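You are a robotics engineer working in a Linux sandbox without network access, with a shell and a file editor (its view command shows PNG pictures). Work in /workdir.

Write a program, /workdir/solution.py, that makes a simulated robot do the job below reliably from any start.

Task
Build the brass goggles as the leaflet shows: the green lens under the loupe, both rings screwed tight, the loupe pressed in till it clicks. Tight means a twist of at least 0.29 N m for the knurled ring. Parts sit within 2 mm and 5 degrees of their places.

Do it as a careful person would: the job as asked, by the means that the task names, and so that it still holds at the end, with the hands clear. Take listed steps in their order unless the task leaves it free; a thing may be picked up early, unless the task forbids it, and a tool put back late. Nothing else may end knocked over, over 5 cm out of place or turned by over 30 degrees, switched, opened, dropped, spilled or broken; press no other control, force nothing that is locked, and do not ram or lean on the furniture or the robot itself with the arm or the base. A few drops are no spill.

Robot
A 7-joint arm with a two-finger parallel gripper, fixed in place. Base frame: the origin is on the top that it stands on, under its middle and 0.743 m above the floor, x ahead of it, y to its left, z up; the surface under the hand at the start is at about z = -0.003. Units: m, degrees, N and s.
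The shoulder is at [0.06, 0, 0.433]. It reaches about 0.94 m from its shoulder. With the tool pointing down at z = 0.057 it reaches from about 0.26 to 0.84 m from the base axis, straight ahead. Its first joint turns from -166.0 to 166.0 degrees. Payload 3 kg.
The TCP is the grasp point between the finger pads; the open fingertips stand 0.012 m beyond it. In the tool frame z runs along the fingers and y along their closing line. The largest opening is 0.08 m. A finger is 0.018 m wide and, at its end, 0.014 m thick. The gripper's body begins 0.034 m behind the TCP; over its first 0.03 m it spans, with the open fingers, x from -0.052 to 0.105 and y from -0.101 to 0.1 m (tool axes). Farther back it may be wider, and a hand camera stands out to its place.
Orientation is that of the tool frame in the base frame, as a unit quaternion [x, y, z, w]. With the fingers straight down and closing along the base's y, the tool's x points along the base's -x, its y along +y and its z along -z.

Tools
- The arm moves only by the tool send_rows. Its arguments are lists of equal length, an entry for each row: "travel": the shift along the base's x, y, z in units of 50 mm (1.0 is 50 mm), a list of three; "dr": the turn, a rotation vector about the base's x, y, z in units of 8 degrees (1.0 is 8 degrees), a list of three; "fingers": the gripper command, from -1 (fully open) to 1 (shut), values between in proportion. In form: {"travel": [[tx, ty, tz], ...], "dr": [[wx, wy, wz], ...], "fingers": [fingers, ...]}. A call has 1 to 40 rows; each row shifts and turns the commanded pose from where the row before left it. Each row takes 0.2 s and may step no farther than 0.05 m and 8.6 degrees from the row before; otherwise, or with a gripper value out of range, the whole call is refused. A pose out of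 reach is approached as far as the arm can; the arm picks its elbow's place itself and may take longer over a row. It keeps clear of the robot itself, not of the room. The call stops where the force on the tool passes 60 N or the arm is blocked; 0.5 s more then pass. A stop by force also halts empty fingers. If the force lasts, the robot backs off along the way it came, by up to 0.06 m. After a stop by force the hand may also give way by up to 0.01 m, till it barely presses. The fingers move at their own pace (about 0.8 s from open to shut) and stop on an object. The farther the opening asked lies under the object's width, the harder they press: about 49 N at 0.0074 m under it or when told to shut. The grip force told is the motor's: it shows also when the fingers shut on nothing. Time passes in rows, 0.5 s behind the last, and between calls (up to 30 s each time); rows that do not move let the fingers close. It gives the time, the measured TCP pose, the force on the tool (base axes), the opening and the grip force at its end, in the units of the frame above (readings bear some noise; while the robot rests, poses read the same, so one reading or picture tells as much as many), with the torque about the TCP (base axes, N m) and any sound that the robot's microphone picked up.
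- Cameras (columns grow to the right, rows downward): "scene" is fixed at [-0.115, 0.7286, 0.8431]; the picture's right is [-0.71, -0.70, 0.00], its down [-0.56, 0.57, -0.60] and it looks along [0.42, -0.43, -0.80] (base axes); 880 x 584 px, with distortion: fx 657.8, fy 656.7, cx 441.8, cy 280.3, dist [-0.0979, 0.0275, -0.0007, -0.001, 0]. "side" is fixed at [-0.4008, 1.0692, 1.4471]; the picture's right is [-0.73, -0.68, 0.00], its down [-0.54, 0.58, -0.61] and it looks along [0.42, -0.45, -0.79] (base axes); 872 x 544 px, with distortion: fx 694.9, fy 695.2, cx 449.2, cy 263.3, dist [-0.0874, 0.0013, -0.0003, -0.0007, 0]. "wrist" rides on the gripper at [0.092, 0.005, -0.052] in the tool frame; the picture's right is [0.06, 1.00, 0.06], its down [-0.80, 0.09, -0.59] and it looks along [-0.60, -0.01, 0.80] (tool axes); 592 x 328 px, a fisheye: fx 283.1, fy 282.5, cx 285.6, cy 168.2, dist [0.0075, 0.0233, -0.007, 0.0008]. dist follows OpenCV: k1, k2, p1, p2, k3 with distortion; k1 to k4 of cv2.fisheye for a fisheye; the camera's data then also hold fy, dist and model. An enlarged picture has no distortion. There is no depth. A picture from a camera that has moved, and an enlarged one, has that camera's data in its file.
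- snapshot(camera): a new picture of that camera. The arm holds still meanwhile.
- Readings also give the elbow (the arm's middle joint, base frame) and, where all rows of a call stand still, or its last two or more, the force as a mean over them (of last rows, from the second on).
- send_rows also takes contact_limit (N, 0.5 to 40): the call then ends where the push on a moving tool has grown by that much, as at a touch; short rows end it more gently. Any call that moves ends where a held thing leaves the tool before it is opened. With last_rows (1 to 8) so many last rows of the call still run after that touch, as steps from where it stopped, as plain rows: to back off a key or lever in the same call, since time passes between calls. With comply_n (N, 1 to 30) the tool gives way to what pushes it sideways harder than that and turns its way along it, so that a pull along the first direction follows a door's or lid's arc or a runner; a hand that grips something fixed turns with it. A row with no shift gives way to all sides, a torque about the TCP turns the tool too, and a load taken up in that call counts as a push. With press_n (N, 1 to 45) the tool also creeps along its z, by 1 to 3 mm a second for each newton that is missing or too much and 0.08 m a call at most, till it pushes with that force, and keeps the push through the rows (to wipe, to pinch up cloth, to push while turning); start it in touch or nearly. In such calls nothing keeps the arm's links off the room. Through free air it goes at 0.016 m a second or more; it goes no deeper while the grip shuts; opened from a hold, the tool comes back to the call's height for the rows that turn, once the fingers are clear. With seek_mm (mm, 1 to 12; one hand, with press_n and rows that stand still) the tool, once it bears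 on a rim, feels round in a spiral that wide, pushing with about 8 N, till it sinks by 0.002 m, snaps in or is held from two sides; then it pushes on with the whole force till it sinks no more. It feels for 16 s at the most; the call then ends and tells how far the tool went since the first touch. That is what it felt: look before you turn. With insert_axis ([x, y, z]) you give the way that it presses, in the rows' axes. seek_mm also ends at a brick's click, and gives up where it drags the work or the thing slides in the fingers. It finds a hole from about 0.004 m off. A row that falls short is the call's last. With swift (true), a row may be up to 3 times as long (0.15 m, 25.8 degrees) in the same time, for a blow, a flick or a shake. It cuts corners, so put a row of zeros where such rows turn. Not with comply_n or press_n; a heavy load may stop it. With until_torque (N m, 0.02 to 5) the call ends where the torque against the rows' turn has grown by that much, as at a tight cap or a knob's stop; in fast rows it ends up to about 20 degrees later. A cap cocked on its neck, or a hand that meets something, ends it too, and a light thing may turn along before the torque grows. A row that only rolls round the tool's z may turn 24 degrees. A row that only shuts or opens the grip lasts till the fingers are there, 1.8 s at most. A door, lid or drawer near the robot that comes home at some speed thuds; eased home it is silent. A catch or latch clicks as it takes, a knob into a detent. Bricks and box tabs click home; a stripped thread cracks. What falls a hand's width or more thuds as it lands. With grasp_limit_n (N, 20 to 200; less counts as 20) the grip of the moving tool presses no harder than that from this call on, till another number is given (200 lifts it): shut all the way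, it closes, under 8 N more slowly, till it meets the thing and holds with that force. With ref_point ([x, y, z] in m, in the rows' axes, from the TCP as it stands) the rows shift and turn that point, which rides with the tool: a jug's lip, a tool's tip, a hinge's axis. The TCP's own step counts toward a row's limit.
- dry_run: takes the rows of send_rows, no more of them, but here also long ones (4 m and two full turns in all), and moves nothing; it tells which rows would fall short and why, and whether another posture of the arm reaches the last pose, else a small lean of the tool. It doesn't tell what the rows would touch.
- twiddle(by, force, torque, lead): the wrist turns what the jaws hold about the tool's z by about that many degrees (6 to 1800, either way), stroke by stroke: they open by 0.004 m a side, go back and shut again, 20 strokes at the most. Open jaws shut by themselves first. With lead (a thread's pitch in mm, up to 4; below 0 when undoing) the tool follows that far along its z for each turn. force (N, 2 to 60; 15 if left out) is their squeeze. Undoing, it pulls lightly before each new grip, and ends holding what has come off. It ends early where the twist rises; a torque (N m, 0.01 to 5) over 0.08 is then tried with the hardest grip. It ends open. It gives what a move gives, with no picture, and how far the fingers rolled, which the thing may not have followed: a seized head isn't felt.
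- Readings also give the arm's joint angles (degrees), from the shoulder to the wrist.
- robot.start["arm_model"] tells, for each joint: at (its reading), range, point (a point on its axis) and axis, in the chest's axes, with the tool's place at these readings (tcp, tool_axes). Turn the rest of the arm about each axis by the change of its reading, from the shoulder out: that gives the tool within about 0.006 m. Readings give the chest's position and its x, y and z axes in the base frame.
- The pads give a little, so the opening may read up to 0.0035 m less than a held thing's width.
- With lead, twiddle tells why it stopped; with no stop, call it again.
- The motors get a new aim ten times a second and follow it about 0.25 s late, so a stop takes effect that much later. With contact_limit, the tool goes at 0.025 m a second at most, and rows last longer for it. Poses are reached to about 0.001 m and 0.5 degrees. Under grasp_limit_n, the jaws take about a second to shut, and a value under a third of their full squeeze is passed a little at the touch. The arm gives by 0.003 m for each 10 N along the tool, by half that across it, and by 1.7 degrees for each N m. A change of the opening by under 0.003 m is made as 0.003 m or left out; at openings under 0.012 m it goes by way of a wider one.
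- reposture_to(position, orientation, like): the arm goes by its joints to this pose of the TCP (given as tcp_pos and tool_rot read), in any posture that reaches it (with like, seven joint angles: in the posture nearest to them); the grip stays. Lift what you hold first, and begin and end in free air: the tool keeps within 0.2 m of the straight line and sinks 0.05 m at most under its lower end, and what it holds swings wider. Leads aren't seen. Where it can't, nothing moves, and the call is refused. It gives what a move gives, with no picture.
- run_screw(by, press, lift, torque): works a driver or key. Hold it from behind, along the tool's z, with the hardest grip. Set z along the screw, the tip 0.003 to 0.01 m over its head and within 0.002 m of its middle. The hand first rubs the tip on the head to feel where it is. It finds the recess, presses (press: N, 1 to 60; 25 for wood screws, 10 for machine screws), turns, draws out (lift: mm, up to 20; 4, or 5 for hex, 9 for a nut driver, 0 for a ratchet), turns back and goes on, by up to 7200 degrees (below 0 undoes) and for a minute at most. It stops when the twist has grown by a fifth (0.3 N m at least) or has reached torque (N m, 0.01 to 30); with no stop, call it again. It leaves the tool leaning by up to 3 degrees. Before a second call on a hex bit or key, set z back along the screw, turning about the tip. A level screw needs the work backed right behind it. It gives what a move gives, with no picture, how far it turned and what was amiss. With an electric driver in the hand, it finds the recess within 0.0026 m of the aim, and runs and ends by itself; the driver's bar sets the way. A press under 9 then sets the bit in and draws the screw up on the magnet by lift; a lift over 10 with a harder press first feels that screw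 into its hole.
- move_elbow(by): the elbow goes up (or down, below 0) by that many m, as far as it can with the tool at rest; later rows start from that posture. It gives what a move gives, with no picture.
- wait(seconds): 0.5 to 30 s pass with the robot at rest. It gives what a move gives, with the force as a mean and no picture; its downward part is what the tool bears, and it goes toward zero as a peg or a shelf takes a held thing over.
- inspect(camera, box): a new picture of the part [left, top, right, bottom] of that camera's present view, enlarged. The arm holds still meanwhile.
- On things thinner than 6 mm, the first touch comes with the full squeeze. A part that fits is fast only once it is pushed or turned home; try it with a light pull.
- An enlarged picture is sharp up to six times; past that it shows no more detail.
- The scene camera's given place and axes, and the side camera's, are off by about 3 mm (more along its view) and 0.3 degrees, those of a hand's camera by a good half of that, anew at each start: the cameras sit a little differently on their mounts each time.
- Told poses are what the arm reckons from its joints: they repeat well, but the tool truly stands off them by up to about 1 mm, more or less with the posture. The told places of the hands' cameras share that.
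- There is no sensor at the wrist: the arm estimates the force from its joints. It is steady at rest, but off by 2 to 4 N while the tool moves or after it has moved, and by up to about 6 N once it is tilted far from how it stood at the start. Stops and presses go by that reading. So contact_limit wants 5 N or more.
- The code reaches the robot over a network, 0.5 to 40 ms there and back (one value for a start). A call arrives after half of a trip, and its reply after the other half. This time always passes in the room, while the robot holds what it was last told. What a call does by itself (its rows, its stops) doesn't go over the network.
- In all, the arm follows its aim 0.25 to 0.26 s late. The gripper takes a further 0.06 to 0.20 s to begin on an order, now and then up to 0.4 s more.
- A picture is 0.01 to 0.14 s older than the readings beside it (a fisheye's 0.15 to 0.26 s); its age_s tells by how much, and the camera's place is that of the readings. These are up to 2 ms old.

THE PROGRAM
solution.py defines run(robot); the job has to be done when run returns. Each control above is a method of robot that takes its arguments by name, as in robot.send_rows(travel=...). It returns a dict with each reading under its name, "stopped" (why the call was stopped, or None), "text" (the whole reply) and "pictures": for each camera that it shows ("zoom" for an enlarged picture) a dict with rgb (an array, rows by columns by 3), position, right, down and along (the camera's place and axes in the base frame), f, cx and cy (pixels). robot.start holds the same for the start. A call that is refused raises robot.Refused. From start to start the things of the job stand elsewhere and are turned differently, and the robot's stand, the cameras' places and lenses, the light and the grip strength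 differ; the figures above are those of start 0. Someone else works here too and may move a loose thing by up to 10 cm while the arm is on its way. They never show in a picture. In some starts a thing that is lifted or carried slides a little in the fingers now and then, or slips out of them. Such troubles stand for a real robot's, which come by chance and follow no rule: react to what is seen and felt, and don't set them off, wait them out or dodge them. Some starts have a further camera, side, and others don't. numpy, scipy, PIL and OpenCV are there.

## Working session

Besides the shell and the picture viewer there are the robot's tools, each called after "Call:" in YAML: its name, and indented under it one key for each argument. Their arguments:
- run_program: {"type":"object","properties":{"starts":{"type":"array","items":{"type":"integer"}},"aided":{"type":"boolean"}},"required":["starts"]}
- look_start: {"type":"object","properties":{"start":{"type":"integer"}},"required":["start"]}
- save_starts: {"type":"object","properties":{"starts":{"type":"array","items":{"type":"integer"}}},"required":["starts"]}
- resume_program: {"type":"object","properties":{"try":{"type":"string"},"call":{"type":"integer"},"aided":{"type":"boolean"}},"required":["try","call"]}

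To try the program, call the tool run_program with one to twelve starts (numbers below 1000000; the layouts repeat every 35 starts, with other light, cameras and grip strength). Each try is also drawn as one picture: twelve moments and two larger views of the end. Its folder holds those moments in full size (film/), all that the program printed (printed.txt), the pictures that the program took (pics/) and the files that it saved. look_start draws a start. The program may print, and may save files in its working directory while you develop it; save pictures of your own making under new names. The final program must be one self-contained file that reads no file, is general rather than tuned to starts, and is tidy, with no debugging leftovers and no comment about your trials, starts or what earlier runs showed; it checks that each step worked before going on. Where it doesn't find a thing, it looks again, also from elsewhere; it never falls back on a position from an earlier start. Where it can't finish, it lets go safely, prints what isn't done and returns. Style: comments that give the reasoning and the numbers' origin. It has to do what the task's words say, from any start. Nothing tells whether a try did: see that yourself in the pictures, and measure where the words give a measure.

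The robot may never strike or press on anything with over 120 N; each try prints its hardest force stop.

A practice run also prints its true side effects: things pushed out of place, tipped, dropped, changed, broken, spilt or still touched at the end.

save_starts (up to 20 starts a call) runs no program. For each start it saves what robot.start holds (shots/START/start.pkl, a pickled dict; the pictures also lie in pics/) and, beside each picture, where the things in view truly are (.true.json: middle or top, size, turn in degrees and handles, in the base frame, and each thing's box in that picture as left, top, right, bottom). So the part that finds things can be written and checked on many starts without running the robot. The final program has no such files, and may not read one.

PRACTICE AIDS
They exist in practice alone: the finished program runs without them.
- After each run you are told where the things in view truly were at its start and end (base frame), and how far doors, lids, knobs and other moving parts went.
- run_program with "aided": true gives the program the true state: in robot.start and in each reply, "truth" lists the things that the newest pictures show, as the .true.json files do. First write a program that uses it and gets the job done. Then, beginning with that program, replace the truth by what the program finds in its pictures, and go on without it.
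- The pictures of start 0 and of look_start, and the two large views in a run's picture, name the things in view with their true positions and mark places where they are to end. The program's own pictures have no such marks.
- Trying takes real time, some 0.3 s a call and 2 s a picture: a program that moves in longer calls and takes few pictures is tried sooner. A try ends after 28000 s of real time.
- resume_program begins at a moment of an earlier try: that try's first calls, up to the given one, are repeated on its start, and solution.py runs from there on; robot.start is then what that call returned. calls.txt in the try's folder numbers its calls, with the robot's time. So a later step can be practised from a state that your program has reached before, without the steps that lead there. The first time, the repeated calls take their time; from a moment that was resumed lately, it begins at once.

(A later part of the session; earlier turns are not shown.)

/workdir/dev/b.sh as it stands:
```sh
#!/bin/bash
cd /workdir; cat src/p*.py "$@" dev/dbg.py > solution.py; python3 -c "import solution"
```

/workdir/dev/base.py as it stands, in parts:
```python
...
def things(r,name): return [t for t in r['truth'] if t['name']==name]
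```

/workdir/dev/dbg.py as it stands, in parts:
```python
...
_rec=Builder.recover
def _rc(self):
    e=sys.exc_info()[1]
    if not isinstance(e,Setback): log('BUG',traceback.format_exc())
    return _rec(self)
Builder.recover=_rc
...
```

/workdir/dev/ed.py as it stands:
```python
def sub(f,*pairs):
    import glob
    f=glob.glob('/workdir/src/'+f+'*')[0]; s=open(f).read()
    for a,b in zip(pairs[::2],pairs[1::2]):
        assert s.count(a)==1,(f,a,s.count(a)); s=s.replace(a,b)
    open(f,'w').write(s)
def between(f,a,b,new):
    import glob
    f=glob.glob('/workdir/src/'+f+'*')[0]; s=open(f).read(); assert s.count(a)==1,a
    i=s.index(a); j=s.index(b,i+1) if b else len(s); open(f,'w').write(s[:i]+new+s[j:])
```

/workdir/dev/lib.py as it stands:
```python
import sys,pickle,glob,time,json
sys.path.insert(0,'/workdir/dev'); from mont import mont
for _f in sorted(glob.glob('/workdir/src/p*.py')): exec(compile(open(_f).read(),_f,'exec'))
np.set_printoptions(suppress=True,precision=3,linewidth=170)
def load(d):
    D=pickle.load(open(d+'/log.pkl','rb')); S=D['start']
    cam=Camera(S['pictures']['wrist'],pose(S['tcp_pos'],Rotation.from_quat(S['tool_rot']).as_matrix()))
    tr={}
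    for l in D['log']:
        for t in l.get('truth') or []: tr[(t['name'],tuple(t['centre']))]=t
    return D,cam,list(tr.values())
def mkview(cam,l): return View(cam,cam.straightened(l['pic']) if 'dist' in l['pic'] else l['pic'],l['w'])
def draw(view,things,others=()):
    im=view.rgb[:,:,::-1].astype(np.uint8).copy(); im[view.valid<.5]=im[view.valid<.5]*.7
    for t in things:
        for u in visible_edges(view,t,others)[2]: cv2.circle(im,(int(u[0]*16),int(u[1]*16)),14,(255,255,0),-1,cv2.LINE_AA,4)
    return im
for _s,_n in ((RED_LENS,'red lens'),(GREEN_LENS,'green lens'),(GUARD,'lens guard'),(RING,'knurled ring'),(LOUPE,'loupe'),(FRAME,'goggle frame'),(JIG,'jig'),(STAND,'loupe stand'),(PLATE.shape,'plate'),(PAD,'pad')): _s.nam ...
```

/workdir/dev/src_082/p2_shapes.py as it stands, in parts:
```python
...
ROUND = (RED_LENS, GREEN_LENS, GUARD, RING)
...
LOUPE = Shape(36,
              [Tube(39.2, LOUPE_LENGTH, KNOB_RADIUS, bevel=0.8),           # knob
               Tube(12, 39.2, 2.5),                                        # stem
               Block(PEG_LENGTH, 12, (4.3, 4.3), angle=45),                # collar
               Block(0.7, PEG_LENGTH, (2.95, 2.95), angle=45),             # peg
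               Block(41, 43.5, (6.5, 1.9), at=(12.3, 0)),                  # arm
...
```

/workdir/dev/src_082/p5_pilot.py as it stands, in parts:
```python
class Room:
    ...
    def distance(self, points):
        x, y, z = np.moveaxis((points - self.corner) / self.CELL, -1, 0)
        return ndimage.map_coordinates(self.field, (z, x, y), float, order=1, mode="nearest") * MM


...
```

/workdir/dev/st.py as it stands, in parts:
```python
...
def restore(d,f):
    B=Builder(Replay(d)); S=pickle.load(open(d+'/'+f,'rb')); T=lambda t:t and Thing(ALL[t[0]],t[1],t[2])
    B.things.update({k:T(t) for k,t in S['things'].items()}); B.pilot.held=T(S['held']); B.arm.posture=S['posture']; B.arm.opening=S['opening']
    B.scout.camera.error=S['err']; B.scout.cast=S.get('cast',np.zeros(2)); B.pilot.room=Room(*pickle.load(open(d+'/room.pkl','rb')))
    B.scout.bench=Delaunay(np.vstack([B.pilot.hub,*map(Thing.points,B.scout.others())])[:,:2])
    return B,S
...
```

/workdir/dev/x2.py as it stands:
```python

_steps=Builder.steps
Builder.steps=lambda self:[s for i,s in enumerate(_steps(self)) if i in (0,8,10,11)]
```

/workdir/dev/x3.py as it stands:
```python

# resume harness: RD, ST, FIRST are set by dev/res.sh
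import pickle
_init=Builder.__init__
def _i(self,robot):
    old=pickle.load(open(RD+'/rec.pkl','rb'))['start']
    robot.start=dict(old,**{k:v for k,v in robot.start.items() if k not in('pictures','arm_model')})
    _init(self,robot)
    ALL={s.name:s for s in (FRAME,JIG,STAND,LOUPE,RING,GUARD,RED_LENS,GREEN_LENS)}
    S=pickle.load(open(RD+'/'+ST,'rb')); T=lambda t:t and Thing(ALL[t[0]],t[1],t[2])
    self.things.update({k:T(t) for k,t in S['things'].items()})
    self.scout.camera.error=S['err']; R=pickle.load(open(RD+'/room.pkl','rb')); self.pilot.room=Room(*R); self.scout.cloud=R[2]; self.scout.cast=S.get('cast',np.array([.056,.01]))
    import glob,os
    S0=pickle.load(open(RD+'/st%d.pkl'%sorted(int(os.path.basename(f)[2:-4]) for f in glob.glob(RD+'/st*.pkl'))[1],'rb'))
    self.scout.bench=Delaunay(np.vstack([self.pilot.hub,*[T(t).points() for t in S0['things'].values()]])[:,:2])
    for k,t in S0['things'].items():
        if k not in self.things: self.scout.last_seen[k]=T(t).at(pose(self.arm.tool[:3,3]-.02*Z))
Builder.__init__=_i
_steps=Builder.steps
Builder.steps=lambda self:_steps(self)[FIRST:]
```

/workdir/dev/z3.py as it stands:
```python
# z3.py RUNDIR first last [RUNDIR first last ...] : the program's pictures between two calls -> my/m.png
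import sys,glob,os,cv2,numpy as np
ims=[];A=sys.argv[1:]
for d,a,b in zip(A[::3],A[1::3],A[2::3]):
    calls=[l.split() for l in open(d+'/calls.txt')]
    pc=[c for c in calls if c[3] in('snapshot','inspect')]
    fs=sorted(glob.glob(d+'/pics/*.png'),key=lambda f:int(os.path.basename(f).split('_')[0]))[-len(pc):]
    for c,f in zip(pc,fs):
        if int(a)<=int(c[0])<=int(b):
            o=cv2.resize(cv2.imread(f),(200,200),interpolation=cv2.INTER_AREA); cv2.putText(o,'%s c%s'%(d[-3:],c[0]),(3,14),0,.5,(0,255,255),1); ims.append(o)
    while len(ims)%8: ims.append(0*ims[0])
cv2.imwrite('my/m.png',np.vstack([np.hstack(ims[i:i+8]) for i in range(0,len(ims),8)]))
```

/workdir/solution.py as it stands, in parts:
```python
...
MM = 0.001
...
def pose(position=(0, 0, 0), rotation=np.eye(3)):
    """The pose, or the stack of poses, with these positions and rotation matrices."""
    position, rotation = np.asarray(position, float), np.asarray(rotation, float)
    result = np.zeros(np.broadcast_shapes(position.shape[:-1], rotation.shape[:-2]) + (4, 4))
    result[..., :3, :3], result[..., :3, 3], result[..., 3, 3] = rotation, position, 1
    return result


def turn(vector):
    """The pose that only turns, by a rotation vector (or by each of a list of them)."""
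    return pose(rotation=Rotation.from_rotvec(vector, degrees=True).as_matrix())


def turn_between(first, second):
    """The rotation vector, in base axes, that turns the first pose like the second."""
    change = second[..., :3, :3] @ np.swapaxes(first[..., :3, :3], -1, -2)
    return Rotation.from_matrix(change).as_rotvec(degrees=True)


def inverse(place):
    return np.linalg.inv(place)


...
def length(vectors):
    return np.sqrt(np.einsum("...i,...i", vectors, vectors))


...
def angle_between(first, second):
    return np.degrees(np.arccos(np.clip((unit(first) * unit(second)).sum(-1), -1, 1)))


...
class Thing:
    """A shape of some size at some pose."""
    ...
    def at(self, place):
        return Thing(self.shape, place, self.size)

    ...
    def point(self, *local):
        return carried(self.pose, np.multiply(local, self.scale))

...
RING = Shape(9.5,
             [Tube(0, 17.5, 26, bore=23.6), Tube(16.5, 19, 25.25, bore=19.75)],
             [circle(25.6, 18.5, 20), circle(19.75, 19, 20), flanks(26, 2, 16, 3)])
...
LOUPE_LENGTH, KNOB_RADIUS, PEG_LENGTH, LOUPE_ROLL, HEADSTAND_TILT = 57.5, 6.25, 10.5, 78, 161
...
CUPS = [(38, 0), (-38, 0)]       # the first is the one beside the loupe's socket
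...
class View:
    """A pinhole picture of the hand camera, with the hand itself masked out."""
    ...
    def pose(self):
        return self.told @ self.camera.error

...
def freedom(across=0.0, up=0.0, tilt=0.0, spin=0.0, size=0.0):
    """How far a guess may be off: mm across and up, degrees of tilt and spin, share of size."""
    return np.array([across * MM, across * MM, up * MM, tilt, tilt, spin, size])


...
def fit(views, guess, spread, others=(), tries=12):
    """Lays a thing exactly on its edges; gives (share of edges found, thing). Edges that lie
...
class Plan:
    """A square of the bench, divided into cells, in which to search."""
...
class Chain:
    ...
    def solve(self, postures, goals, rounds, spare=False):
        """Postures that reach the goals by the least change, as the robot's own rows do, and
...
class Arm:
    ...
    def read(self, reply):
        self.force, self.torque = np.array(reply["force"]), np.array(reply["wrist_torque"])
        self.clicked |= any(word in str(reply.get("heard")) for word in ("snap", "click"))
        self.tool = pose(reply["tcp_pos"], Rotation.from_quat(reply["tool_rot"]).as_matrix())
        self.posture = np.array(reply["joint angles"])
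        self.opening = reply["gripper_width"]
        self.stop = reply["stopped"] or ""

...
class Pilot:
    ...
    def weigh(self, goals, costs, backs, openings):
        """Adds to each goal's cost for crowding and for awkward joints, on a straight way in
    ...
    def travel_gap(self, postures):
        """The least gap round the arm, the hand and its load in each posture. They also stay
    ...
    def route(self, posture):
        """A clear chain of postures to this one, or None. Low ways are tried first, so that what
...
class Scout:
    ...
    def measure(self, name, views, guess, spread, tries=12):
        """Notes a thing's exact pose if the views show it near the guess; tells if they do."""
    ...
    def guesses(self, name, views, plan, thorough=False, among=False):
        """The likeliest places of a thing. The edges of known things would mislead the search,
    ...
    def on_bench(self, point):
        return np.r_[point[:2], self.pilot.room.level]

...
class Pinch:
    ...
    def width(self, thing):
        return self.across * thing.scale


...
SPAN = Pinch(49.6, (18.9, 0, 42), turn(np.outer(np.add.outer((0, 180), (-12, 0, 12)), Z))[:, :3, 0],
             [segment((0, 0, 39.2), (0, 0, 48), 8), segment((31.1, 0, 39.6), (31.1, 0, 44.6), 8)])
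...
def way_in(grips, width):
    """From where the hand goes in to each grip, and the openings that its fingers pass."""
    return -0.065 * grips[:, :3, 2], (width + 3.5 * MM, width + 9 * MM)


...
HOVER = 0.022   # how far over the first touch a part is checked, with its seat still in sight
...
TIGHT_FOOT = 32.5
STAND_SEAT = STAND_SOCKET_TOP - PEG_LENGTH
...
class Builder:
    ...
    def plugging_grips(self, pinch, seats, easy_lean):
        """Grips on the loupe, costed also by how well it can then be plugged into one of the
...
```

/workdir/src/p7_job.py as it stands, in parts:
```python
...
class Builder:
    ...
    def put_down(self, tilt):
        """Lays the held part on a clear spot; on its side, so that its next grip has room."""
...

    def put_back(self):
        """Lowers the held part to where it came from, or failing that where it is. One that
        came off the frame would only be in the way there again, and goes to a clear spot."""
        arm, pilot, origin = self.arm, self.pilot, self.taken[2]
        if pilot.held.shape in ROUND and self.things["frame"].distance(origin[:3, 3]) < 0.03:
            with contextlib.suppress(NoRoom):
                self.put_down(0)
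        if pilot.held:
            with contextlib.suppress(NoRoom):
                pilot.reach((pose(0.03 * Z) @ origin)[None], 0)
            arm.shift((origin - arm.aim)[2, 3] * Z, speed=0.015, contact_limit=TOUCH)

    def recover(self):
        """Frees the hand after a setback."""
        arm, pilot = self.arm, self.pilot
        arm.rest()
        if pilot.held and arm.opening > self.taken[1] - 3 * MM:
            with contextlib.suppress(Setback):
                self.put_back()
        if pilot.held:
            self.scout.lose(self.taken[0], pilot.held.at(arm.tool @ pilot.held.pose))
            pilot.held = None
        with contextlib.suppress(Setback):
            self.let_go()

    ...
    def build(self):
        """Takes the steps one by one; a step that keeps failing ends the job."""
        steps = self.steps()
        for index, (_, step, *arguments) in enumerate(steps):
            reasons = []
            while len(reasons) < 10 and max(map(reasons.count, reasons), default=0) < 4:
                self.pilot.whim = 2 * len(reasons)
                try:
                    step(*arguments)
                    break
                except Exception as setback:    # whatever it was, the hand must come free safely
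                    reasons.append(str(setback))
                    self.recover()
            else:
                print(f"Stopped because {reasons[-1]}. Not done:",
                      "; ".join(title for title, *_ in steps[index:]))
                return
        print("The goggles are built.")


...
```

View /workdir/runs/107_start392/film.png

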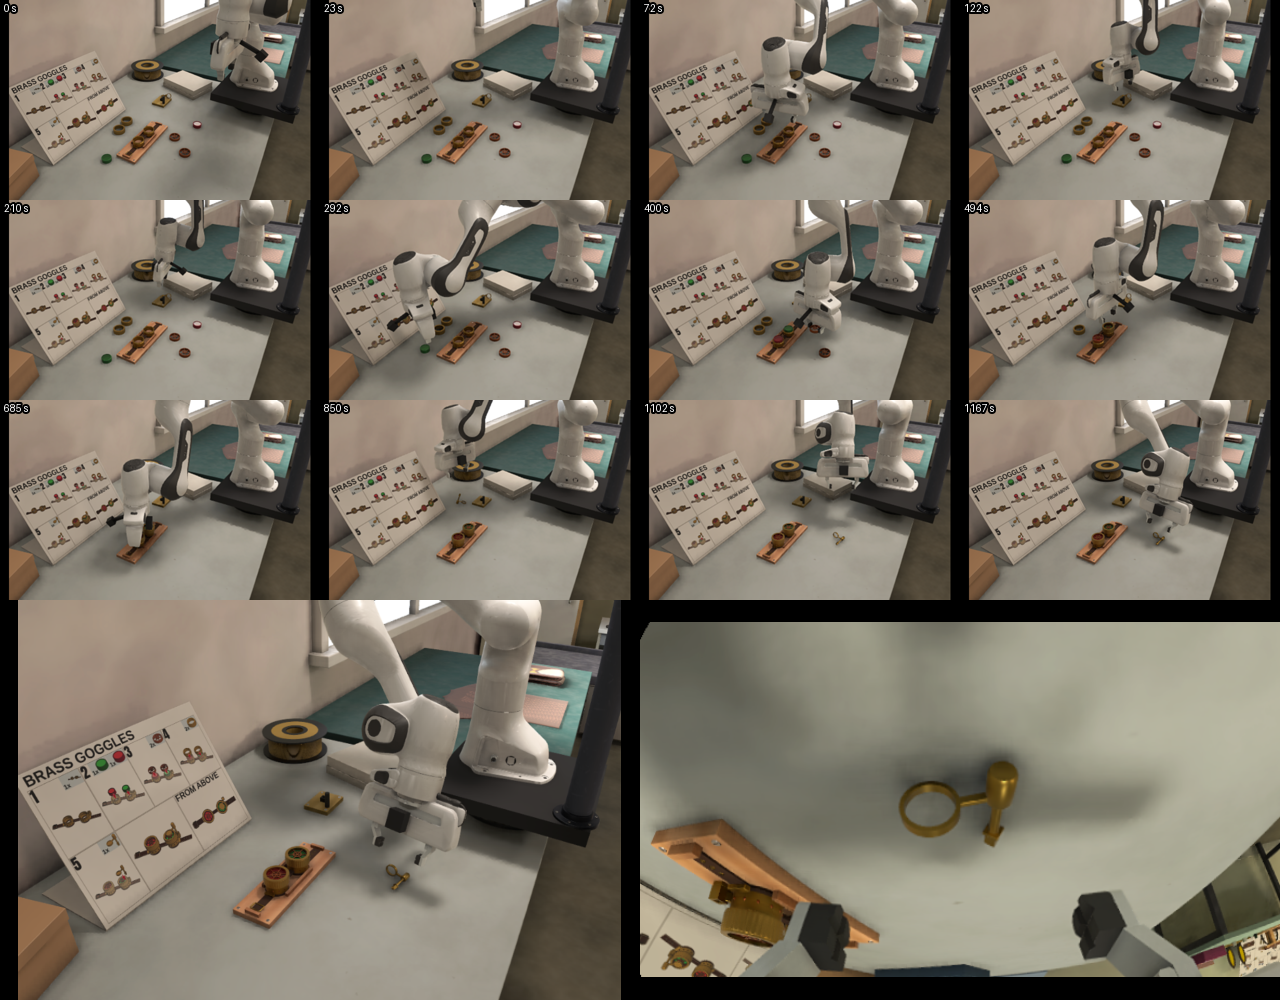

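View /workdir/my/m.png

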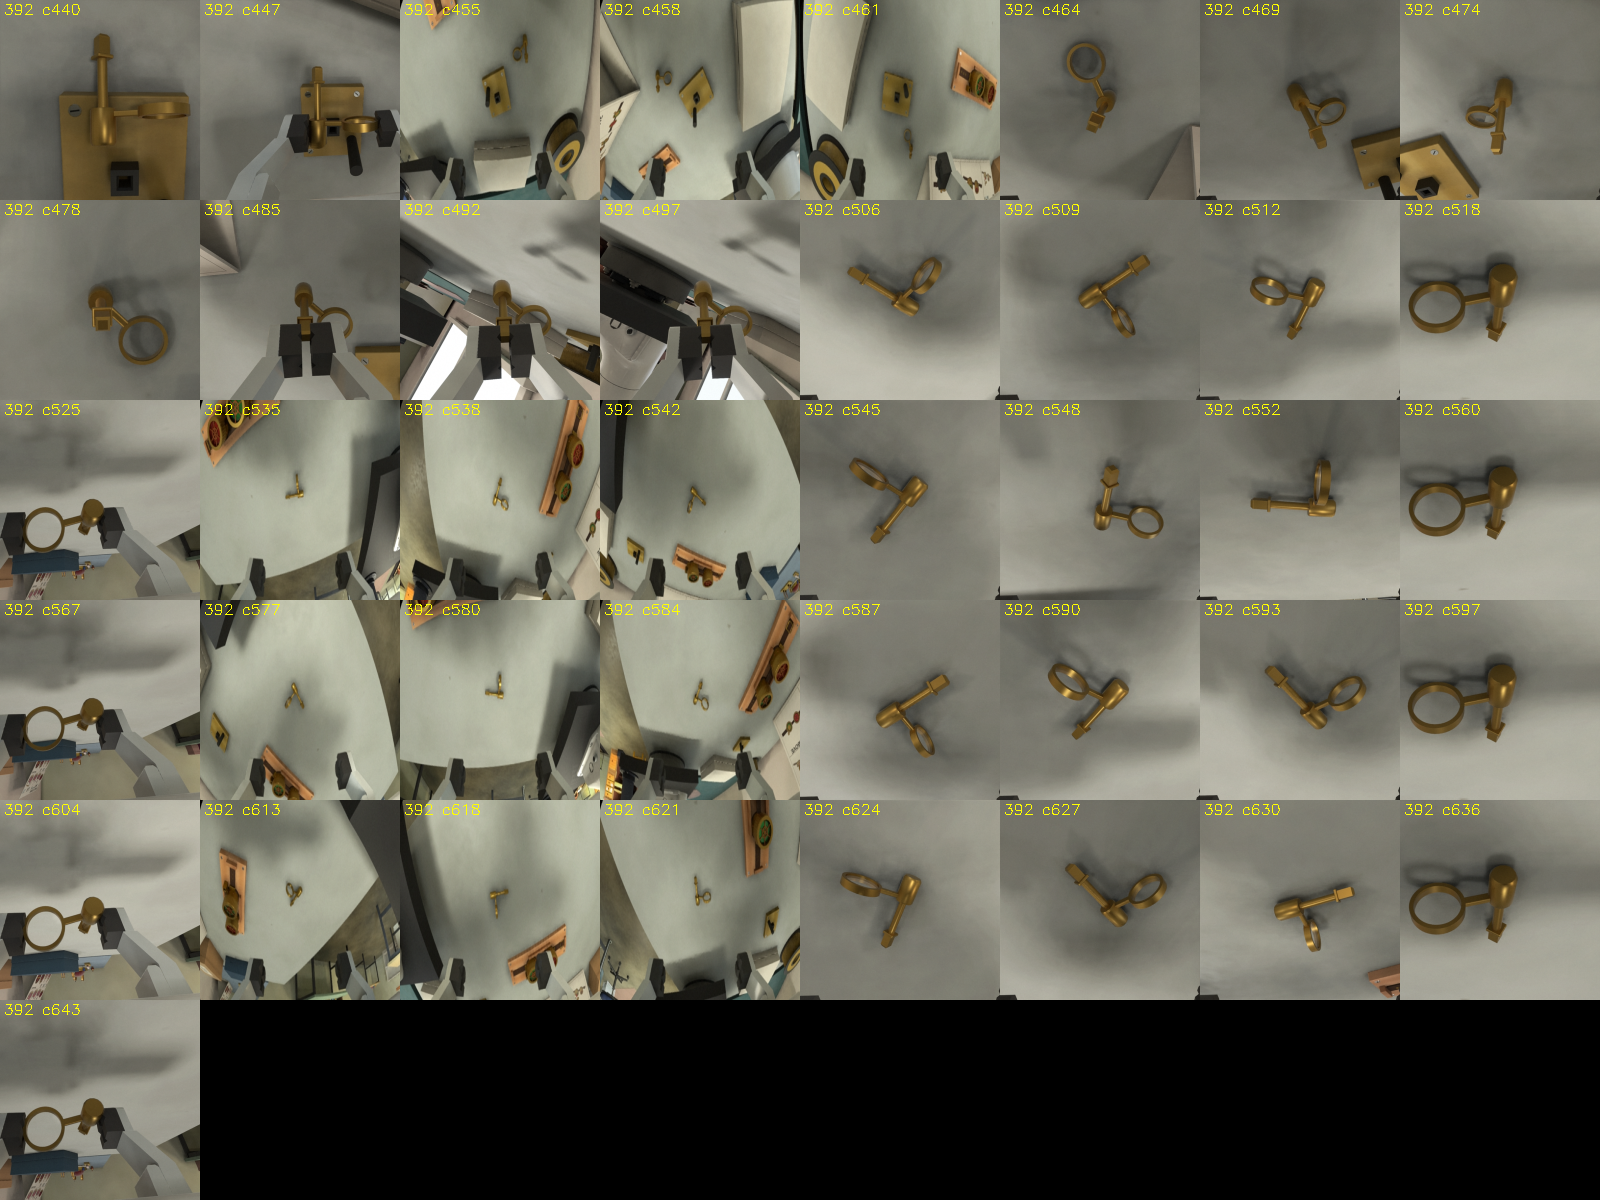

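```bash
cd /workdir && sed -i 's/(0,8,10,11)/(0,8)/' dev/x2.py && dev/b.sh dev/x2.py
```

```text
(no output)
```

Call:
resume_program:
  try: "107_start392"
  call: 511

```text
start 392: the program ran to its end; ended at 948 s after 21 calls; force stops 0; side effects: none; picture: runs/108_start392/film.png
truly, at the start (base frame, m): red lens middle [0.152, 0.327, 0.002], turned -177.0 degrees; lens guard middle [0.117, 0.503, -0.001], turned 5.0 degrees; green lens middle [0.332, 0.677, 0.002], turned -78.0 degrees; lens guard middle [0.192, 0.444, -0.001], turned 6.0 degrees; knurled ring middle [0.403, 0.525, 0.003], turned -84.0 degrees; knurled ring middle [0.416, 0.461, 0.003], turned -90.0 degrees; clip-on loupe middle [0.375, 0.191, 0.011], turned -9.0 degrees; goggle frame middle [0.284, 0.524, 0.018], turned -87.0 degrees
truly, at the end (base frame, m): red lens middle [0.281, 0.559, 0.03], turned 120.0 degrees; lens guard middle [0.28, 0.559, 0.035], turned -19.0 degrees; green lens middle [0.283, 0.488, 0.03], turned -133.0 degrees; lens guard middle [0.283, 0.488, 0.035], turned -28.0 degrees; knurled ring middle [0.281, 0.559, 0.034], turned -28.0 degrees; knurled ring middle [0.283, 0.488, 0.034], turned -31.0 degrees; clip-on loupe middle [0.116, 0.41, 0.004], turned 172.0 degrees; goggle frame middle [0.284, 0.524, 0.018], turned -88.0 degrees
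Stopped because 'scene'. Not done: find the kit; stand the loupe up
```

```bash
cd /workdir && sed -i 's/(0,8)/(0,11)/' dev/x2.py && dev/b.sh dev/x2.py && ls runs/107_start392/pics | tail -4 && cat runs/107_start392/pics/$(ls runs/107_start392/pics | tail -2 | head -1) && sed -n 20,135p src/p3_vision.py; sed -n 75,120p src/p6_scout.py
```

```text
685_zoom.json
685_zoom.png
692_zoom.json
692_zoom.png
{"position": [0.101, 0.2984, 0.0712], "right": [-0.9935, 0.1031, 0.0487], "down": [0.1, 0.583, 0.8064], "along": [0.0547, 0.8059, -0.5895], "f": 478.0, "cx": 199.9, "cy": 176.3, "age_s": 0.222}def has_colour(tint, shape):
    first_hue, last_hue, strength = COLOURS[shape]
    return (length(tint) > strength) & (bearing(tint) > first_hue) & (bearing(tint) < last_hue)


def camera_pose(picture):
    axes = np.transpose([picture["right"], picture["down"], picture["along"]])
    return pose(picture["position"], Rotation.from_matrix(axes).as_matrix())


def sample(image, pixels, outside=0):
    """The image's values at (column, row) positions."""
    flat = pixels.astype(np.float32).clip(-9, 9999).reshape(-1, 2)
    table = np.pad(flat, ((0, 1024 - len(flat) % 1024), (0, 0))).reshape(-1, 1024, 2)
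    values = cv2.remap(image, table, None, cv2.INTER_LINEAR, borderValue=(outside,) * 3)
    values = values.reshape((-1,) + image.shape[2:])[:len(flat)].astype(np.float32)
    return values.reshape(pixels.shape[:-1] + image.shape[2:])


def cells_from(mask):
    """Each cell's distance from the nearest one that is set."""
    return cv2.distanceTransform((~mask).astype(np.uint8), cv2.DIST_L2, cv2.DIST_MASK_PRECISE)


class Camera:
    """The hand camera: its fisheye lens, its told place on the tool, and that place's error."""

    def __init__(self, picture, tool):
        self.lens = picture
        self.size = np.array(picture["rgb"].shape[1::-1])
        self.mount = inverse(tool) @ camera_pose(picture)
        self.error = pose()
        self.hand = hand_balls(self.mount[:3, 3])

    def pixels(self, rays):
        """Where rays, given in the camera's frame, show in a plain picture."""
        lens = self.lens
        angle = np.arctan2(length(rays[..., :2]), rays[..., 2])
        angle = angle * np.polyval(np.r_[lens["dist"][::-1], 1], angle ** 2)
        return (unit(rays[..., :2]) * angle[..., None] * (lens["f"], lens["fy"])
                + (lens["cx"], lens["cy"]))

    def straightened(self, picture):
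        """A plain picture as a pinhole camera would have taken it."""
        half = (self.size * (0.75, 0.8)).astype(int)
        columns, rows = np.meshgrid(np.arange(-half[0], half[0]), np.arange(-half[1], half[1]))
        source = self.pixels(np.dstack([columns, rows, np.full(rows.shape, picture["f"])]))
        rgb = cv2.remap(picture["rgb"], source.astype(np.float32), None, cv2.INTER_CUBIC,
                        borderMode=cv2.BORDER_REPLICATE)
        covered = ((source > 1) & (source < self.size - 2)).all(-1)
        return dict(picture, rgb=rgb, cx=half[0], cy=half[1], covered=covered)

    def box(self, tool, point, radius):
        """The part of the plain picture that shows a ball."""
        centre = carried(inverse(tool @ self.mount), point)
        around = unit(np.column_stack(grid(*[(-1, 0, 1)] * 3)).astype(float))
        pixels = self.pixels(centre + radius * around)
        low = np.clip(pixels.min(0), 0, self.size - 40)
        return np.r_[low, np.clip(pixels.max(0), low + 40, self.size)].astype(int).tolist()


class View:
    """A pinhole picture of the hand camera, with the hand itself masked out."""
    SMOOTHING = 0.8     # pixels, against the grain

    def __init__(self, camera, picture, opening):
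        self.camera, self.told, self.opening = camera, camera_pose(picture), opening
        self.tool = self.told @ inverse(camera.mount)
        self.focal, self.centre = picture["f"], np.array([picture["cx"], picture["cy"]])
        self.rgb = cv2.GaussianBlur(picture["rgb"], (0, 0), self.SMOOTHING)
        self.valid = picture.get("covered", np.ones(self.rgb.shape[:2])).astype(np.uint8)
        hand = np.vstack([finger_balls(opening), camera.hand[camera.hand[:, 2] > -45 * MM]])
        centres = carried(self.tool, hand[:, :3])
        depths = carried(inverse(self.pose), centres)[:, 2]
        for pixel, radius in zip(self.project(centres), (hand[:, 3] + MM) * self.focal / depths):
            cv2.circle(self.valid, tuple(int(value) for value in pixel), int(radius) + 1, 0, -1)
        self.fields, self.from_known = {}, np.inf

    def without(self, things):
        """A copy in which these things' edges don't count, so that no other can borrow them."""
        view, drawn = copy.copy(self), np.zeros_like(self.valid)
        for thing in things:
            _, _, pixels, normals = visible_edges(self, thing, ())
            along = normals[:, ::-1] * (1, -1) * 2 * MM * self.pixels_per_metre(thing.middle)
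            dashes = np.stack([pixels - along, pixels + along], 1).round().astype(np.int32)
            cv2.polylines(drawn, list(dashes), False, 1)
        view.fields, view.from_known = {}, cells_from(drawn > 0).clip(0, 255).astype(np.uint8)
        return view

    def only(self, shape, cast):
        """A copy in which all that hasn't a shape's colour is blanked out."""
        view, kept = copy.copy(self), has_colour(tint_of(self.rgb) - cast, shape)
        view.fields, view.rgb = {}, self.rgb * cv2.medianBlur(kept.astype(np.uint8), 5)[..., None]
        return view

    @property
    def pose(self):
        return self.told @ self.camera.error

    def project(self, points):
        lens = pose(rotation=np.column_stack([self.focal * X, self.focal * Y, (*self.centre, 1)]))
        local = carried(lens @ inverse(self.pose), points)
        depth = np.maximum(local[..., 2], MM)
        return np.stack([local[..., 0] / depth, local[..., 1] / depth], -1)

    def rays(self, pixels):
        flat = (pixels - self.centre) / self.focal
        return unit(np.c_[flat, np.ones(len(flat))]) @ self.pose[:3, :3].T

    def pixels_per_metre(self, point):
        return self.focal / max(carried(inverse(self.pose), point)[2], 0.03)

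    def sees(self, points):
        return sample(self.valid, self.project(points)) > 0.99

    def on_surface(self, points, directions, radii):
    def others(self, *names):
        return [thing for key, thing in self.things.items() if key not in names]

    def measure(self, name, views, guess, spread, tries=12):
        """Notes a thing's exact pose if the views show it near the guess; tells if they do."""
        others = self.others(name, "jig")       # the jig's model is too coarse to hide anything
        if self.pilot.held:
            others.append(self.pilot.held.at(self.arm.tool @ self.pilot.held.pose))
        share, thing = fit(views, guess, spread, others, tries)
        if thing.shape in (GUARD, RING):        # upside down they look much the same
            share, thing = max((share, thing), fit(views, thing.flipped(), spread, others, 3),
                               key=lambda result: result[0])
        elif thing.shape in ROUND and thing.tilt > 90:     # a lens has two equal faces
            thing = thing.flipped()
        if share < FOUND or not plausible(views, thing, others):
            return False
        if thing.shape is GUARD:
            places = thing.pose @ turn(np.outer(np.arange(-30, 30), Z))
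            thing = thing.at(places[outline_scores(views, SPOKES, places, thing.size, MM).argmax()])
        self.things[name] = thing
        return True

    def guesses(self, name, views, plan, thorough=False, among=False):
        """The likeliest places of a thing. The edges of known things would mislead the search,
        so they are left out; right `among` them, the thing is told apart by its colour."""
        shape, known = SHAPES[name], self.others(name)
        views = [view.only(shape, self.cast) if among else view.without(known) for view in views]
        spread = freedom(2, 3, 10, 8) if thorough or shape is LOUPE else freedom(2, 1, 0, 3)
        guesses = search(views, plan, shape, self.things["frame"].size, spread, known,
                         12 if thorough or shape is LOUPE else 4, thorough)
        return [guess for guess in guesses if length(guess[1].middle - self.pilot.hub) < REACH][:5]

    def confirm(self, name, guess):
        """Looks closely at a guess, and notes the thing if it is there or lies anyhow near by."""
        try:
            views = self.close_views(guess.middle, 0.06, 3)
        except Setback:
            return False
        spread = freedom(3, 3, 8, 6)
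        if self.measure(name, views, guess, spread, 4):
            return True
        plan = Plan(self.on_bench(guess.middle), 0.055)
        return any(self.measure(name, views, other, spread, 3) for among in (False, True)
                   for score, other in self.guesses(name, views, plan, True, among) if score > 0.3)

    def on_bench(self, point):
```

Call:
run_program:
  starts: [392]

```text
start 392: the program ran to its end; ended at 224 s after 121 calls; force stops 0; side effects: none; picture: runs/109_start392/film.png
truly, at the start (base frame, m): red lens middle [0.152, 0.327, 0.002], turned -177.0 degrees; lens guard middle [0.117, 0.503, -0.001], turned 5.0 degrees; green lens middle [0.332, 0.677, 0.002], turned -78.0 degrees; lens guard middle [0.192, 0.444, -0.001], turned 6.0 degrees; knurled ring middle [0.403, 0.525, 0.003], turned -84.0 degrees; knurled ring middle [0.416, 0.461, 0.003], turned -90.0 degrees; clip-on loupe middle [0.375, 0.191, 0.011], turned -9.0 degrees; goggle frame middle [0.284, 0.524, 0.018], turned -87.0 degrees
truly, at the end (base frame, m): red lens middle [0.152, 0.327, 0.002], turned -177.0 degrees; lens guard middle [0.117, 0.503, -0.001], turned 5.0 degrees; green lens middle [0.332, 0.677, 0.002], turned -78.0 degrees; lens guard middle [0.192, 0.444, -0.001], turned 6.0 degrees; knurled ring middle [0.403, 0.525, 0.003], turned -84.0 degrees; knurled ring middle [0.416, 0.461, 0.003], turned -90.0 degrees; clip-on loupe middle [0.375, 0.191, 0.011], turned -9.0 degrees; goggle frame middle [0.284, 0.524, 0.018], turned -87.0 degrees; leaflet middle [0.57, 0.596, 0.125], turned -88.0 degrees
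The goggles are built.
```

```bash
cd /workdir && cat src/p*.py > solution.py; cat > dev/r4.py <<'E'
exec(open('/workdir/dev/st.py').read())
import os
np.set_printoptions(suppress=True,precision=1,linewidth=200)
d='/workdir/runs/109_start392'
B,S=restore(d,sorted(glob.glob(d+'/st*.pkl'),key=os.path.getmtime)[-1].split('/')[-1]); p=B.pilot; sc=B.scout
for k in list(B.things):
    if k not in('frame','jig','stand'): del B.things[k]
fr=B.things['frame']
for i,cup in enumerate(CUPS): B.things['r%d'%i]=Thing(RING,pose(fr.point(*cup,TIGHT_FOOT)),fr.size)
D='/workdir/runs/107_start392'
pc=[int(l.split()[0]) for l in open(D+'/calls.txt') if l.split()[3] in('snapshot','inspect')]
fs=dict(zip(pc,sorted(glob.glob(D+'/pics/*.png'),key=lambda f:int(os.path.basename(f).split('_')[0]))[-len(pc):]))
def V(c,w=.08): return View(sc.camera,dict(json.load(open(fs[c][:-3]+'json')),rgb=cv2.imread(fs[c])[:,:,::-1].copy()),w)
views=[V(c) for c in(506,509,512)]
print(any(sc.measure('loupe',views,o,freedom(3,3,8,6),3) for s,o in sc.guesses('loupe',views,Plan(sc.on_bench(np.array([.116,.41,0])),.055),True)))
L=B.things['loupe']; print(L.middle/MM,L.tilt)
stand=B.things['stand']; print('stand',stand.middle/MM)
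seats=(stand.pose @ pose(STAND_SEAT * stand.scale * Z) @ turn(np.outer((45, 135, 225, 315), Z)))
g,c=B.plugging_grips(SPAN,seats,45); c2,Q=p.weigh(g,c,*way_in(g,SPAN.width(L)))
for i in np.argsort(c2)[:8]: print(i,'plug %.1f total %.1f tilt %.0f'%(c[i],c2[i],angle_between(g[i,:3,2],-Z)),Q[i],g[i,:3,3]/MM)
v=V(525,SPAN.width(L)); goal=pose(-.04*Z)@v.tool; print('used',goal[:3,3]/MM,angle_between(goal[:3,2],-Z), [ (i,length(turn_between(goal,g[i])).round(1)) for i in np.argsort(length(turn_between(goal,g)))[:2]])
del B.things['loupe']
i=length(turn_between(goal,g)).argmin()
B.arm.posture=p.chain.solve(Q[i],v.tool[None],20)[0][0]; B.arm.opening=SPAN.width(L); print(B.arm.posture)
share,seen=fit([v],L.at(pose(.04*Z)@L.pose),freedom(2,2,4,4),tries=16); print('share',share,(seen.middle-L.middle)/MM,turn_between(L.pose,seen.pose))
for nm,held in(('planned',L.at(inverse(g[i])@L.pose)),('seen',seen.at(inverse(v.tool)@seen.pose))):
    p.held=held; goals=seats@inverse(held.pose); cc,QQ=p.weigh(goals,0,(PEG_LENGTH*stand.scale+HOVER)*Z,[B.arm.opening]); print(nm,cc)
    for j in np.nonzero(np.isfinite(cc))[0]: print('  ',QQ[j],[p.route(QQ[j]) is not None for _ in range(3)],p.travel_gap(np.array([B.arm.posture,QQ[j]]))/MM)
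E
python3 dev/r4.py
```

```text
True
[ 96.7 406.7   0.9] 89.82548663532373
stand [380.  238.5  12.9]
9 plug 18.4 total 23.4 tilt 20 [   2.9   59.1   52.6  148.5 -133.5   40.2   86.5] [112.6 396.7  10.4]
8 plug 18.4 total 25.2 tilt 24 [  -4.3   66.5   53.9  150.8 -141.4   46.    84.4] [112.7 397.2  10.7]
0 plug inf total inf tilt 90 [0. 0. 0. 0. 0. 0. 0.] [101.5 439.9   0.8]
1 plug 10.6 total inf tilt 36 [0. 0. 0. 0. 0. 0. 0.] [112.2 393.8  11.6]
4 plug 5.2 total inf tilt 48 [0. 0. 0. 0. 0. 0. 0.] [112.2 393.6  10.7]
5 plug 5.0 total inf tilt 52 [0. 0. 0. 0. 0. 0. 0.] [112.3 394.3  10.8]
2 plug 7.8 total inf tilt 40 [0. 0. 0. 0. 0. 0. 0.] [112.5 396.   11.1]
3 plug 6.0 total inf tilt 44 [0. 0. 0. 0. 0. 0. 0.] [112.5 395.6  10.9]
used [112.6 396.4   9.8] 20.150340660608144 [(np.int64(9), np.float64(0.2)), (np.int64(8), np.float64(3.9))]
[   6.5   63.3   50.3  143.2 -134.2   40.6   85.6]
share 0.8618421052631579 [ 0.  -0.4 38.9] [ 0.  -0.   0.2]
planned [inf 6.3 inf inf]
   [ 41.8  48.2  17.5 122.  -71.8  85.5  -6.7] [True, True, True] [20.1 18.9]
seen [inf inf inf inf]
```

```bash
cd /workdir && rm -rf dev/src_107 && cp -r src dev/src_107 && python3 - <<'E'
import sys; sys.path.insert(0,'dev')
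from ed import *
sub('p7','''    def put_back(self):
        """Lowers the held part to where it came from, or failing that where it is. One that
        came off the frame would only be in the way there again, and goes to a clear spot."""
        arm, pilot, origin = self.arm, self.pilot, self.taken[2]
        if pilot.held.shape in ROUND and self.things["frame"].distance(origin[:3, 3]) < 0.03:
            with contextlib.suppress(NoRoom):
                self.put_down(0)
''','''    def put_back(self, cramped):
        """Lowers the held part to where it came from, or failing that where it is. It goes to a
        clear spot instead if it would be in the way again, on the frame, or would be taken
        again by a grip that has proved too `cramped`."""
        arm, pilot, origin = self.arm, self.pilot, self.taken[2]
        if cramped or self.things["frame"].distance(origin[:3, 3]) < 0.03:
            with contextlib.suppress(NoRoom):
                self.put_down(90 if pilot.held.shape is LOUPE else 0)
''','''    def recover(self):''','''    def recover(self, setback):''','''                self.put_back()''','''                self.put_back(isinstance(setback, NoRoom))''','''                    self.recover()''','''                    self.recover(setback)''')
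s=open('dev/dbg.py').read().replace('def _rc(self):','def _rc(self,*a):').replace('return _rec(self)','return _rec(self,*a)'); open('dev/dbg.py','w').write(s)
E
cat dev/res.sh
cat >> dev/r4.py <<'E'
B.things['loupe']=L; B.things['first ring']=B.things.pop('r0'); B.things['second ring']=B.things.pop('r1')
S['things']={k:(t.shape.name,t.pose,t.size) for k,t in B.things.items()}; pickle.dump(S,open(d+'/sx999.pkl','wb'))
E
python3 dev/r4.py | tail -3
```

```text
#!/bin/bash
# res.sh RUNDIRNAME stN.pkl FIRSTSTEP : debug build that resumes from a saved state
cd /workdir; (echo; echo "RD,ST,FIRST='/workdir/runs/$1','$2',$3"; cat dev/x3.py) > /tmp/x3.py; dev/b.sh /tmp/x3.py
planned [inf 6.3 inf inf]
   [ 41.8  48.2  17.5 122.  -71.8  85.5  -6.7] [True, True, True] [20.1 18.9]
seen [inf inf inf inf]
```

```bash
cd /workdir && cat dev/x3.py; dev/res.sh 109_start392 sx999.pkl 8
```

```text
# resume harness: RD, ST, FIRST are set by dev/res.sh
import pickle
_init=Builder.__init__
def _i(self,robot):
    old=pickle.load(open(RD+'/rec.pkl','rb'))['start']
    robot.start=dict(old,**{k:v for k,v in robot.start.items() if k not in('pictures','arm_model')})
    _init(self,robot)
    ALL={s.name:s for s in (FRAME,JIG,STAND,LOUPE,RING,GUARD,RED_LENS,GREEN_LENS)}
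    S=pickle.load(open(RD+'/'+ST,'rb')); T=lambda t:t and Thing(ALL[t[0]],t[1],t[2])
    self.things.update({k:T(t) for k,t in S['things'].items()})
    self.scout.camera.error=S['err']; R=pickle.load(open(RD+'/room.pkl','rb')); self.pilot.room=Room(*R); self.scout.cloud=R[2]; self.scout.cast=S.get('cast',np.array([.056,.01]))
    import glob,os
    S0=pickle.load(open(RD+'/st%d.pkl'%sorted(int(os.path.basename(f)[2:-4]) for f in glob.glob(RD+'/st*.pkl'))[1],'rb'))
    self.scout.bench=Delaunay(np.vstack([self.pilot.hub,*[T(t).points() for t in S0['things'].values()]])[:,:2])
    for k,t in S0['things'].items():
        if k not in self.things: self.scout.last_seen[k]=T(t).at(pose(self.arm.tool[:3,3]-.02*Z))
Builder.__init__=_i
_steps=Builder.steps
Builder.steps=lambda self:_steps(self)[FIRST:]
```

Call:
resume_program:
  try: "107_start392"
  call: 511

```text
start 392: the simulator could not run this start; take another
```

Call:
resume_program:
  try: "107_start392"
  call: 511

```text
start 392: the program ran to its end; ended at 1244 s after 216 calls; force stops 0; side effects: none; picture: runs/111_start392/film.png
truly, at the start (base frame, m): red lens middle [0.152, 0.327, 0.002], turned -177.0 degrees; lens guard middle [0.117, 0.503, -0.001], turned 5.0 degrees; green lens middle [0.332, 0.677, 0.002], turned -78.0 degrees; lens guard middle [0.192, 0.444, -0.001], turned 6.0 degrees; knurled ring middle [0.403, 0.525, 0.003], turned -84.0 degrees; knurled ring middle [0.416, 0.461, 0.003], turned -90.0 degrees; clip-on loupe middle [0.375, 0.191, 0.011], turned -9.0 degrees; goggle frame middle [0.284, 0.524, 0.018], turned -87.0 degrees
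truly, at the end (base frame, m): red lens middle [0.28, 0.559, 0.03], turned 120.0 degrees; lens guard middle [0.28, 0.559, 0.035], turned -19.0 degrees; green lens middle [0.283, 0.488, 0.03], turned -133.0 degrees; lens guard middle [0.283, 0.488, 0.035], turned -27.0 degrees; knurled ring middle [0.28, 0.559, 0.034], turned -31.0 degrees; knurled ring middle [0.283, 0.488, 0.034], turned -32.0 degrees; clip-on loupe middle [0.292, 0.48, 0.037], turned -88.0 degrees; goggle frame middle [0.284, 0.524, 0.018], turned -88.0 degrees; leaflet middle [0.57, 0.596, 0.125], turned -88.0 degrees; offcut box middle [0.25, 0.995, 0.023], turned -164.0 degrees
The goggles are built.
```

```bash
cd /workdir && grep "STEP\|SETBACK\|BUG\|TWIST" runs/111_start392/out.txt | cut -c1-120; cat src/p*.py > solution.py; python3 -c "import solution"; md5sum solution.py; awk 'length>100' solution.py | wc -l; cp solution.py dev/final_112.py; python3 dev/z3.py runs/107_start383 90 877; python3 -c "
import cv2; im=cv2.imread('my/m.png'); print(im.shape)"; python3 - <<'E'
c=[l.split() for l in open('/workdir/runs/107_start383/calls.txt')]
s=''.join({'send_rows':'s','wait':'w','inspect':'i','reposture_to':'r','snapshot':'p'}.get(x[3],'?') for x in c)
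for k in range(0,len(s),100): print(k+1,s[k:k+100])
E
```

```text
 661   1 STEP stand_loupe
 672  14 SETBACK the hand finds no room there
 673  15 STEP put_down 90
 695  37 STEP stand_loupe
 735  77 STEP screw_on first ring 0
 772 104 TWIST 0.63
 783 113 STEP screw_on second ring 1
 820 139 TWIST 0.59
 831 148 STEP fit_loupe
 831 148 STEP stand_loupe
1000 215 STEP withdraw
f35dcf0c2c6a3e93dc87d0bccd01de38  solution.py
0
(3400, 1600, 3)
1 pssrrwprwprwprwprwprwprwprwprwprwprwprwprwprwiwiwirwirwirwirwirwirwirwirwirwirwirwirrwisssswsssrwprw
101 prrwprrwirwirwirwissssswirwiwisssssssrwirwirrwiwsssrwissssswirrwiwisssssrwirwirwissssswirrrwiwisssss
201 ssssssssrwirwirwiwsssrrwissssswirrrrwisssssrwirwirwirwissssswirrrwiwisssssssrwirwirwissssswirrrwiwis
301 ssssssssrwirwirsssssssssssssssssssssssssssssssssssssssssssssssssrwirwirwissssswirrrwirwirwirwirwprwp
401 rwprwirwirwiwrrrssssrwprwprwprwirwirwirrrrwissssswirrrrwirrrrwisssssrrwirwirwirrrrrwissssswirrrrwirw
501 irwirwiwrsssrwprwprwprwirwirwirwissssswirrrwiwissssssssrwirwirrrwissssswirrrrwirrrrrwisssssrrrwirwir
601 rwirrrrrwissssswirrrrrwiwirwiwisssssrwirwirwissssswirrrwiwissssssrwirwirssssssssssssssssssssssssssss
701 sssssssssssssssssssssssrwirwirrwissssswirrrrwiwisssssrwirwirwirssssssssssssssssrwirwirssssssssssssss
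801 srwirwirwirwirwirwisssssswirrrwiwissssssssssssssssssrssssssssssssssssrwirwir
```

```bash
cd /workdir; python3 dev/z3.py runs/107_start383 372 545
```

```text
(no output)
```

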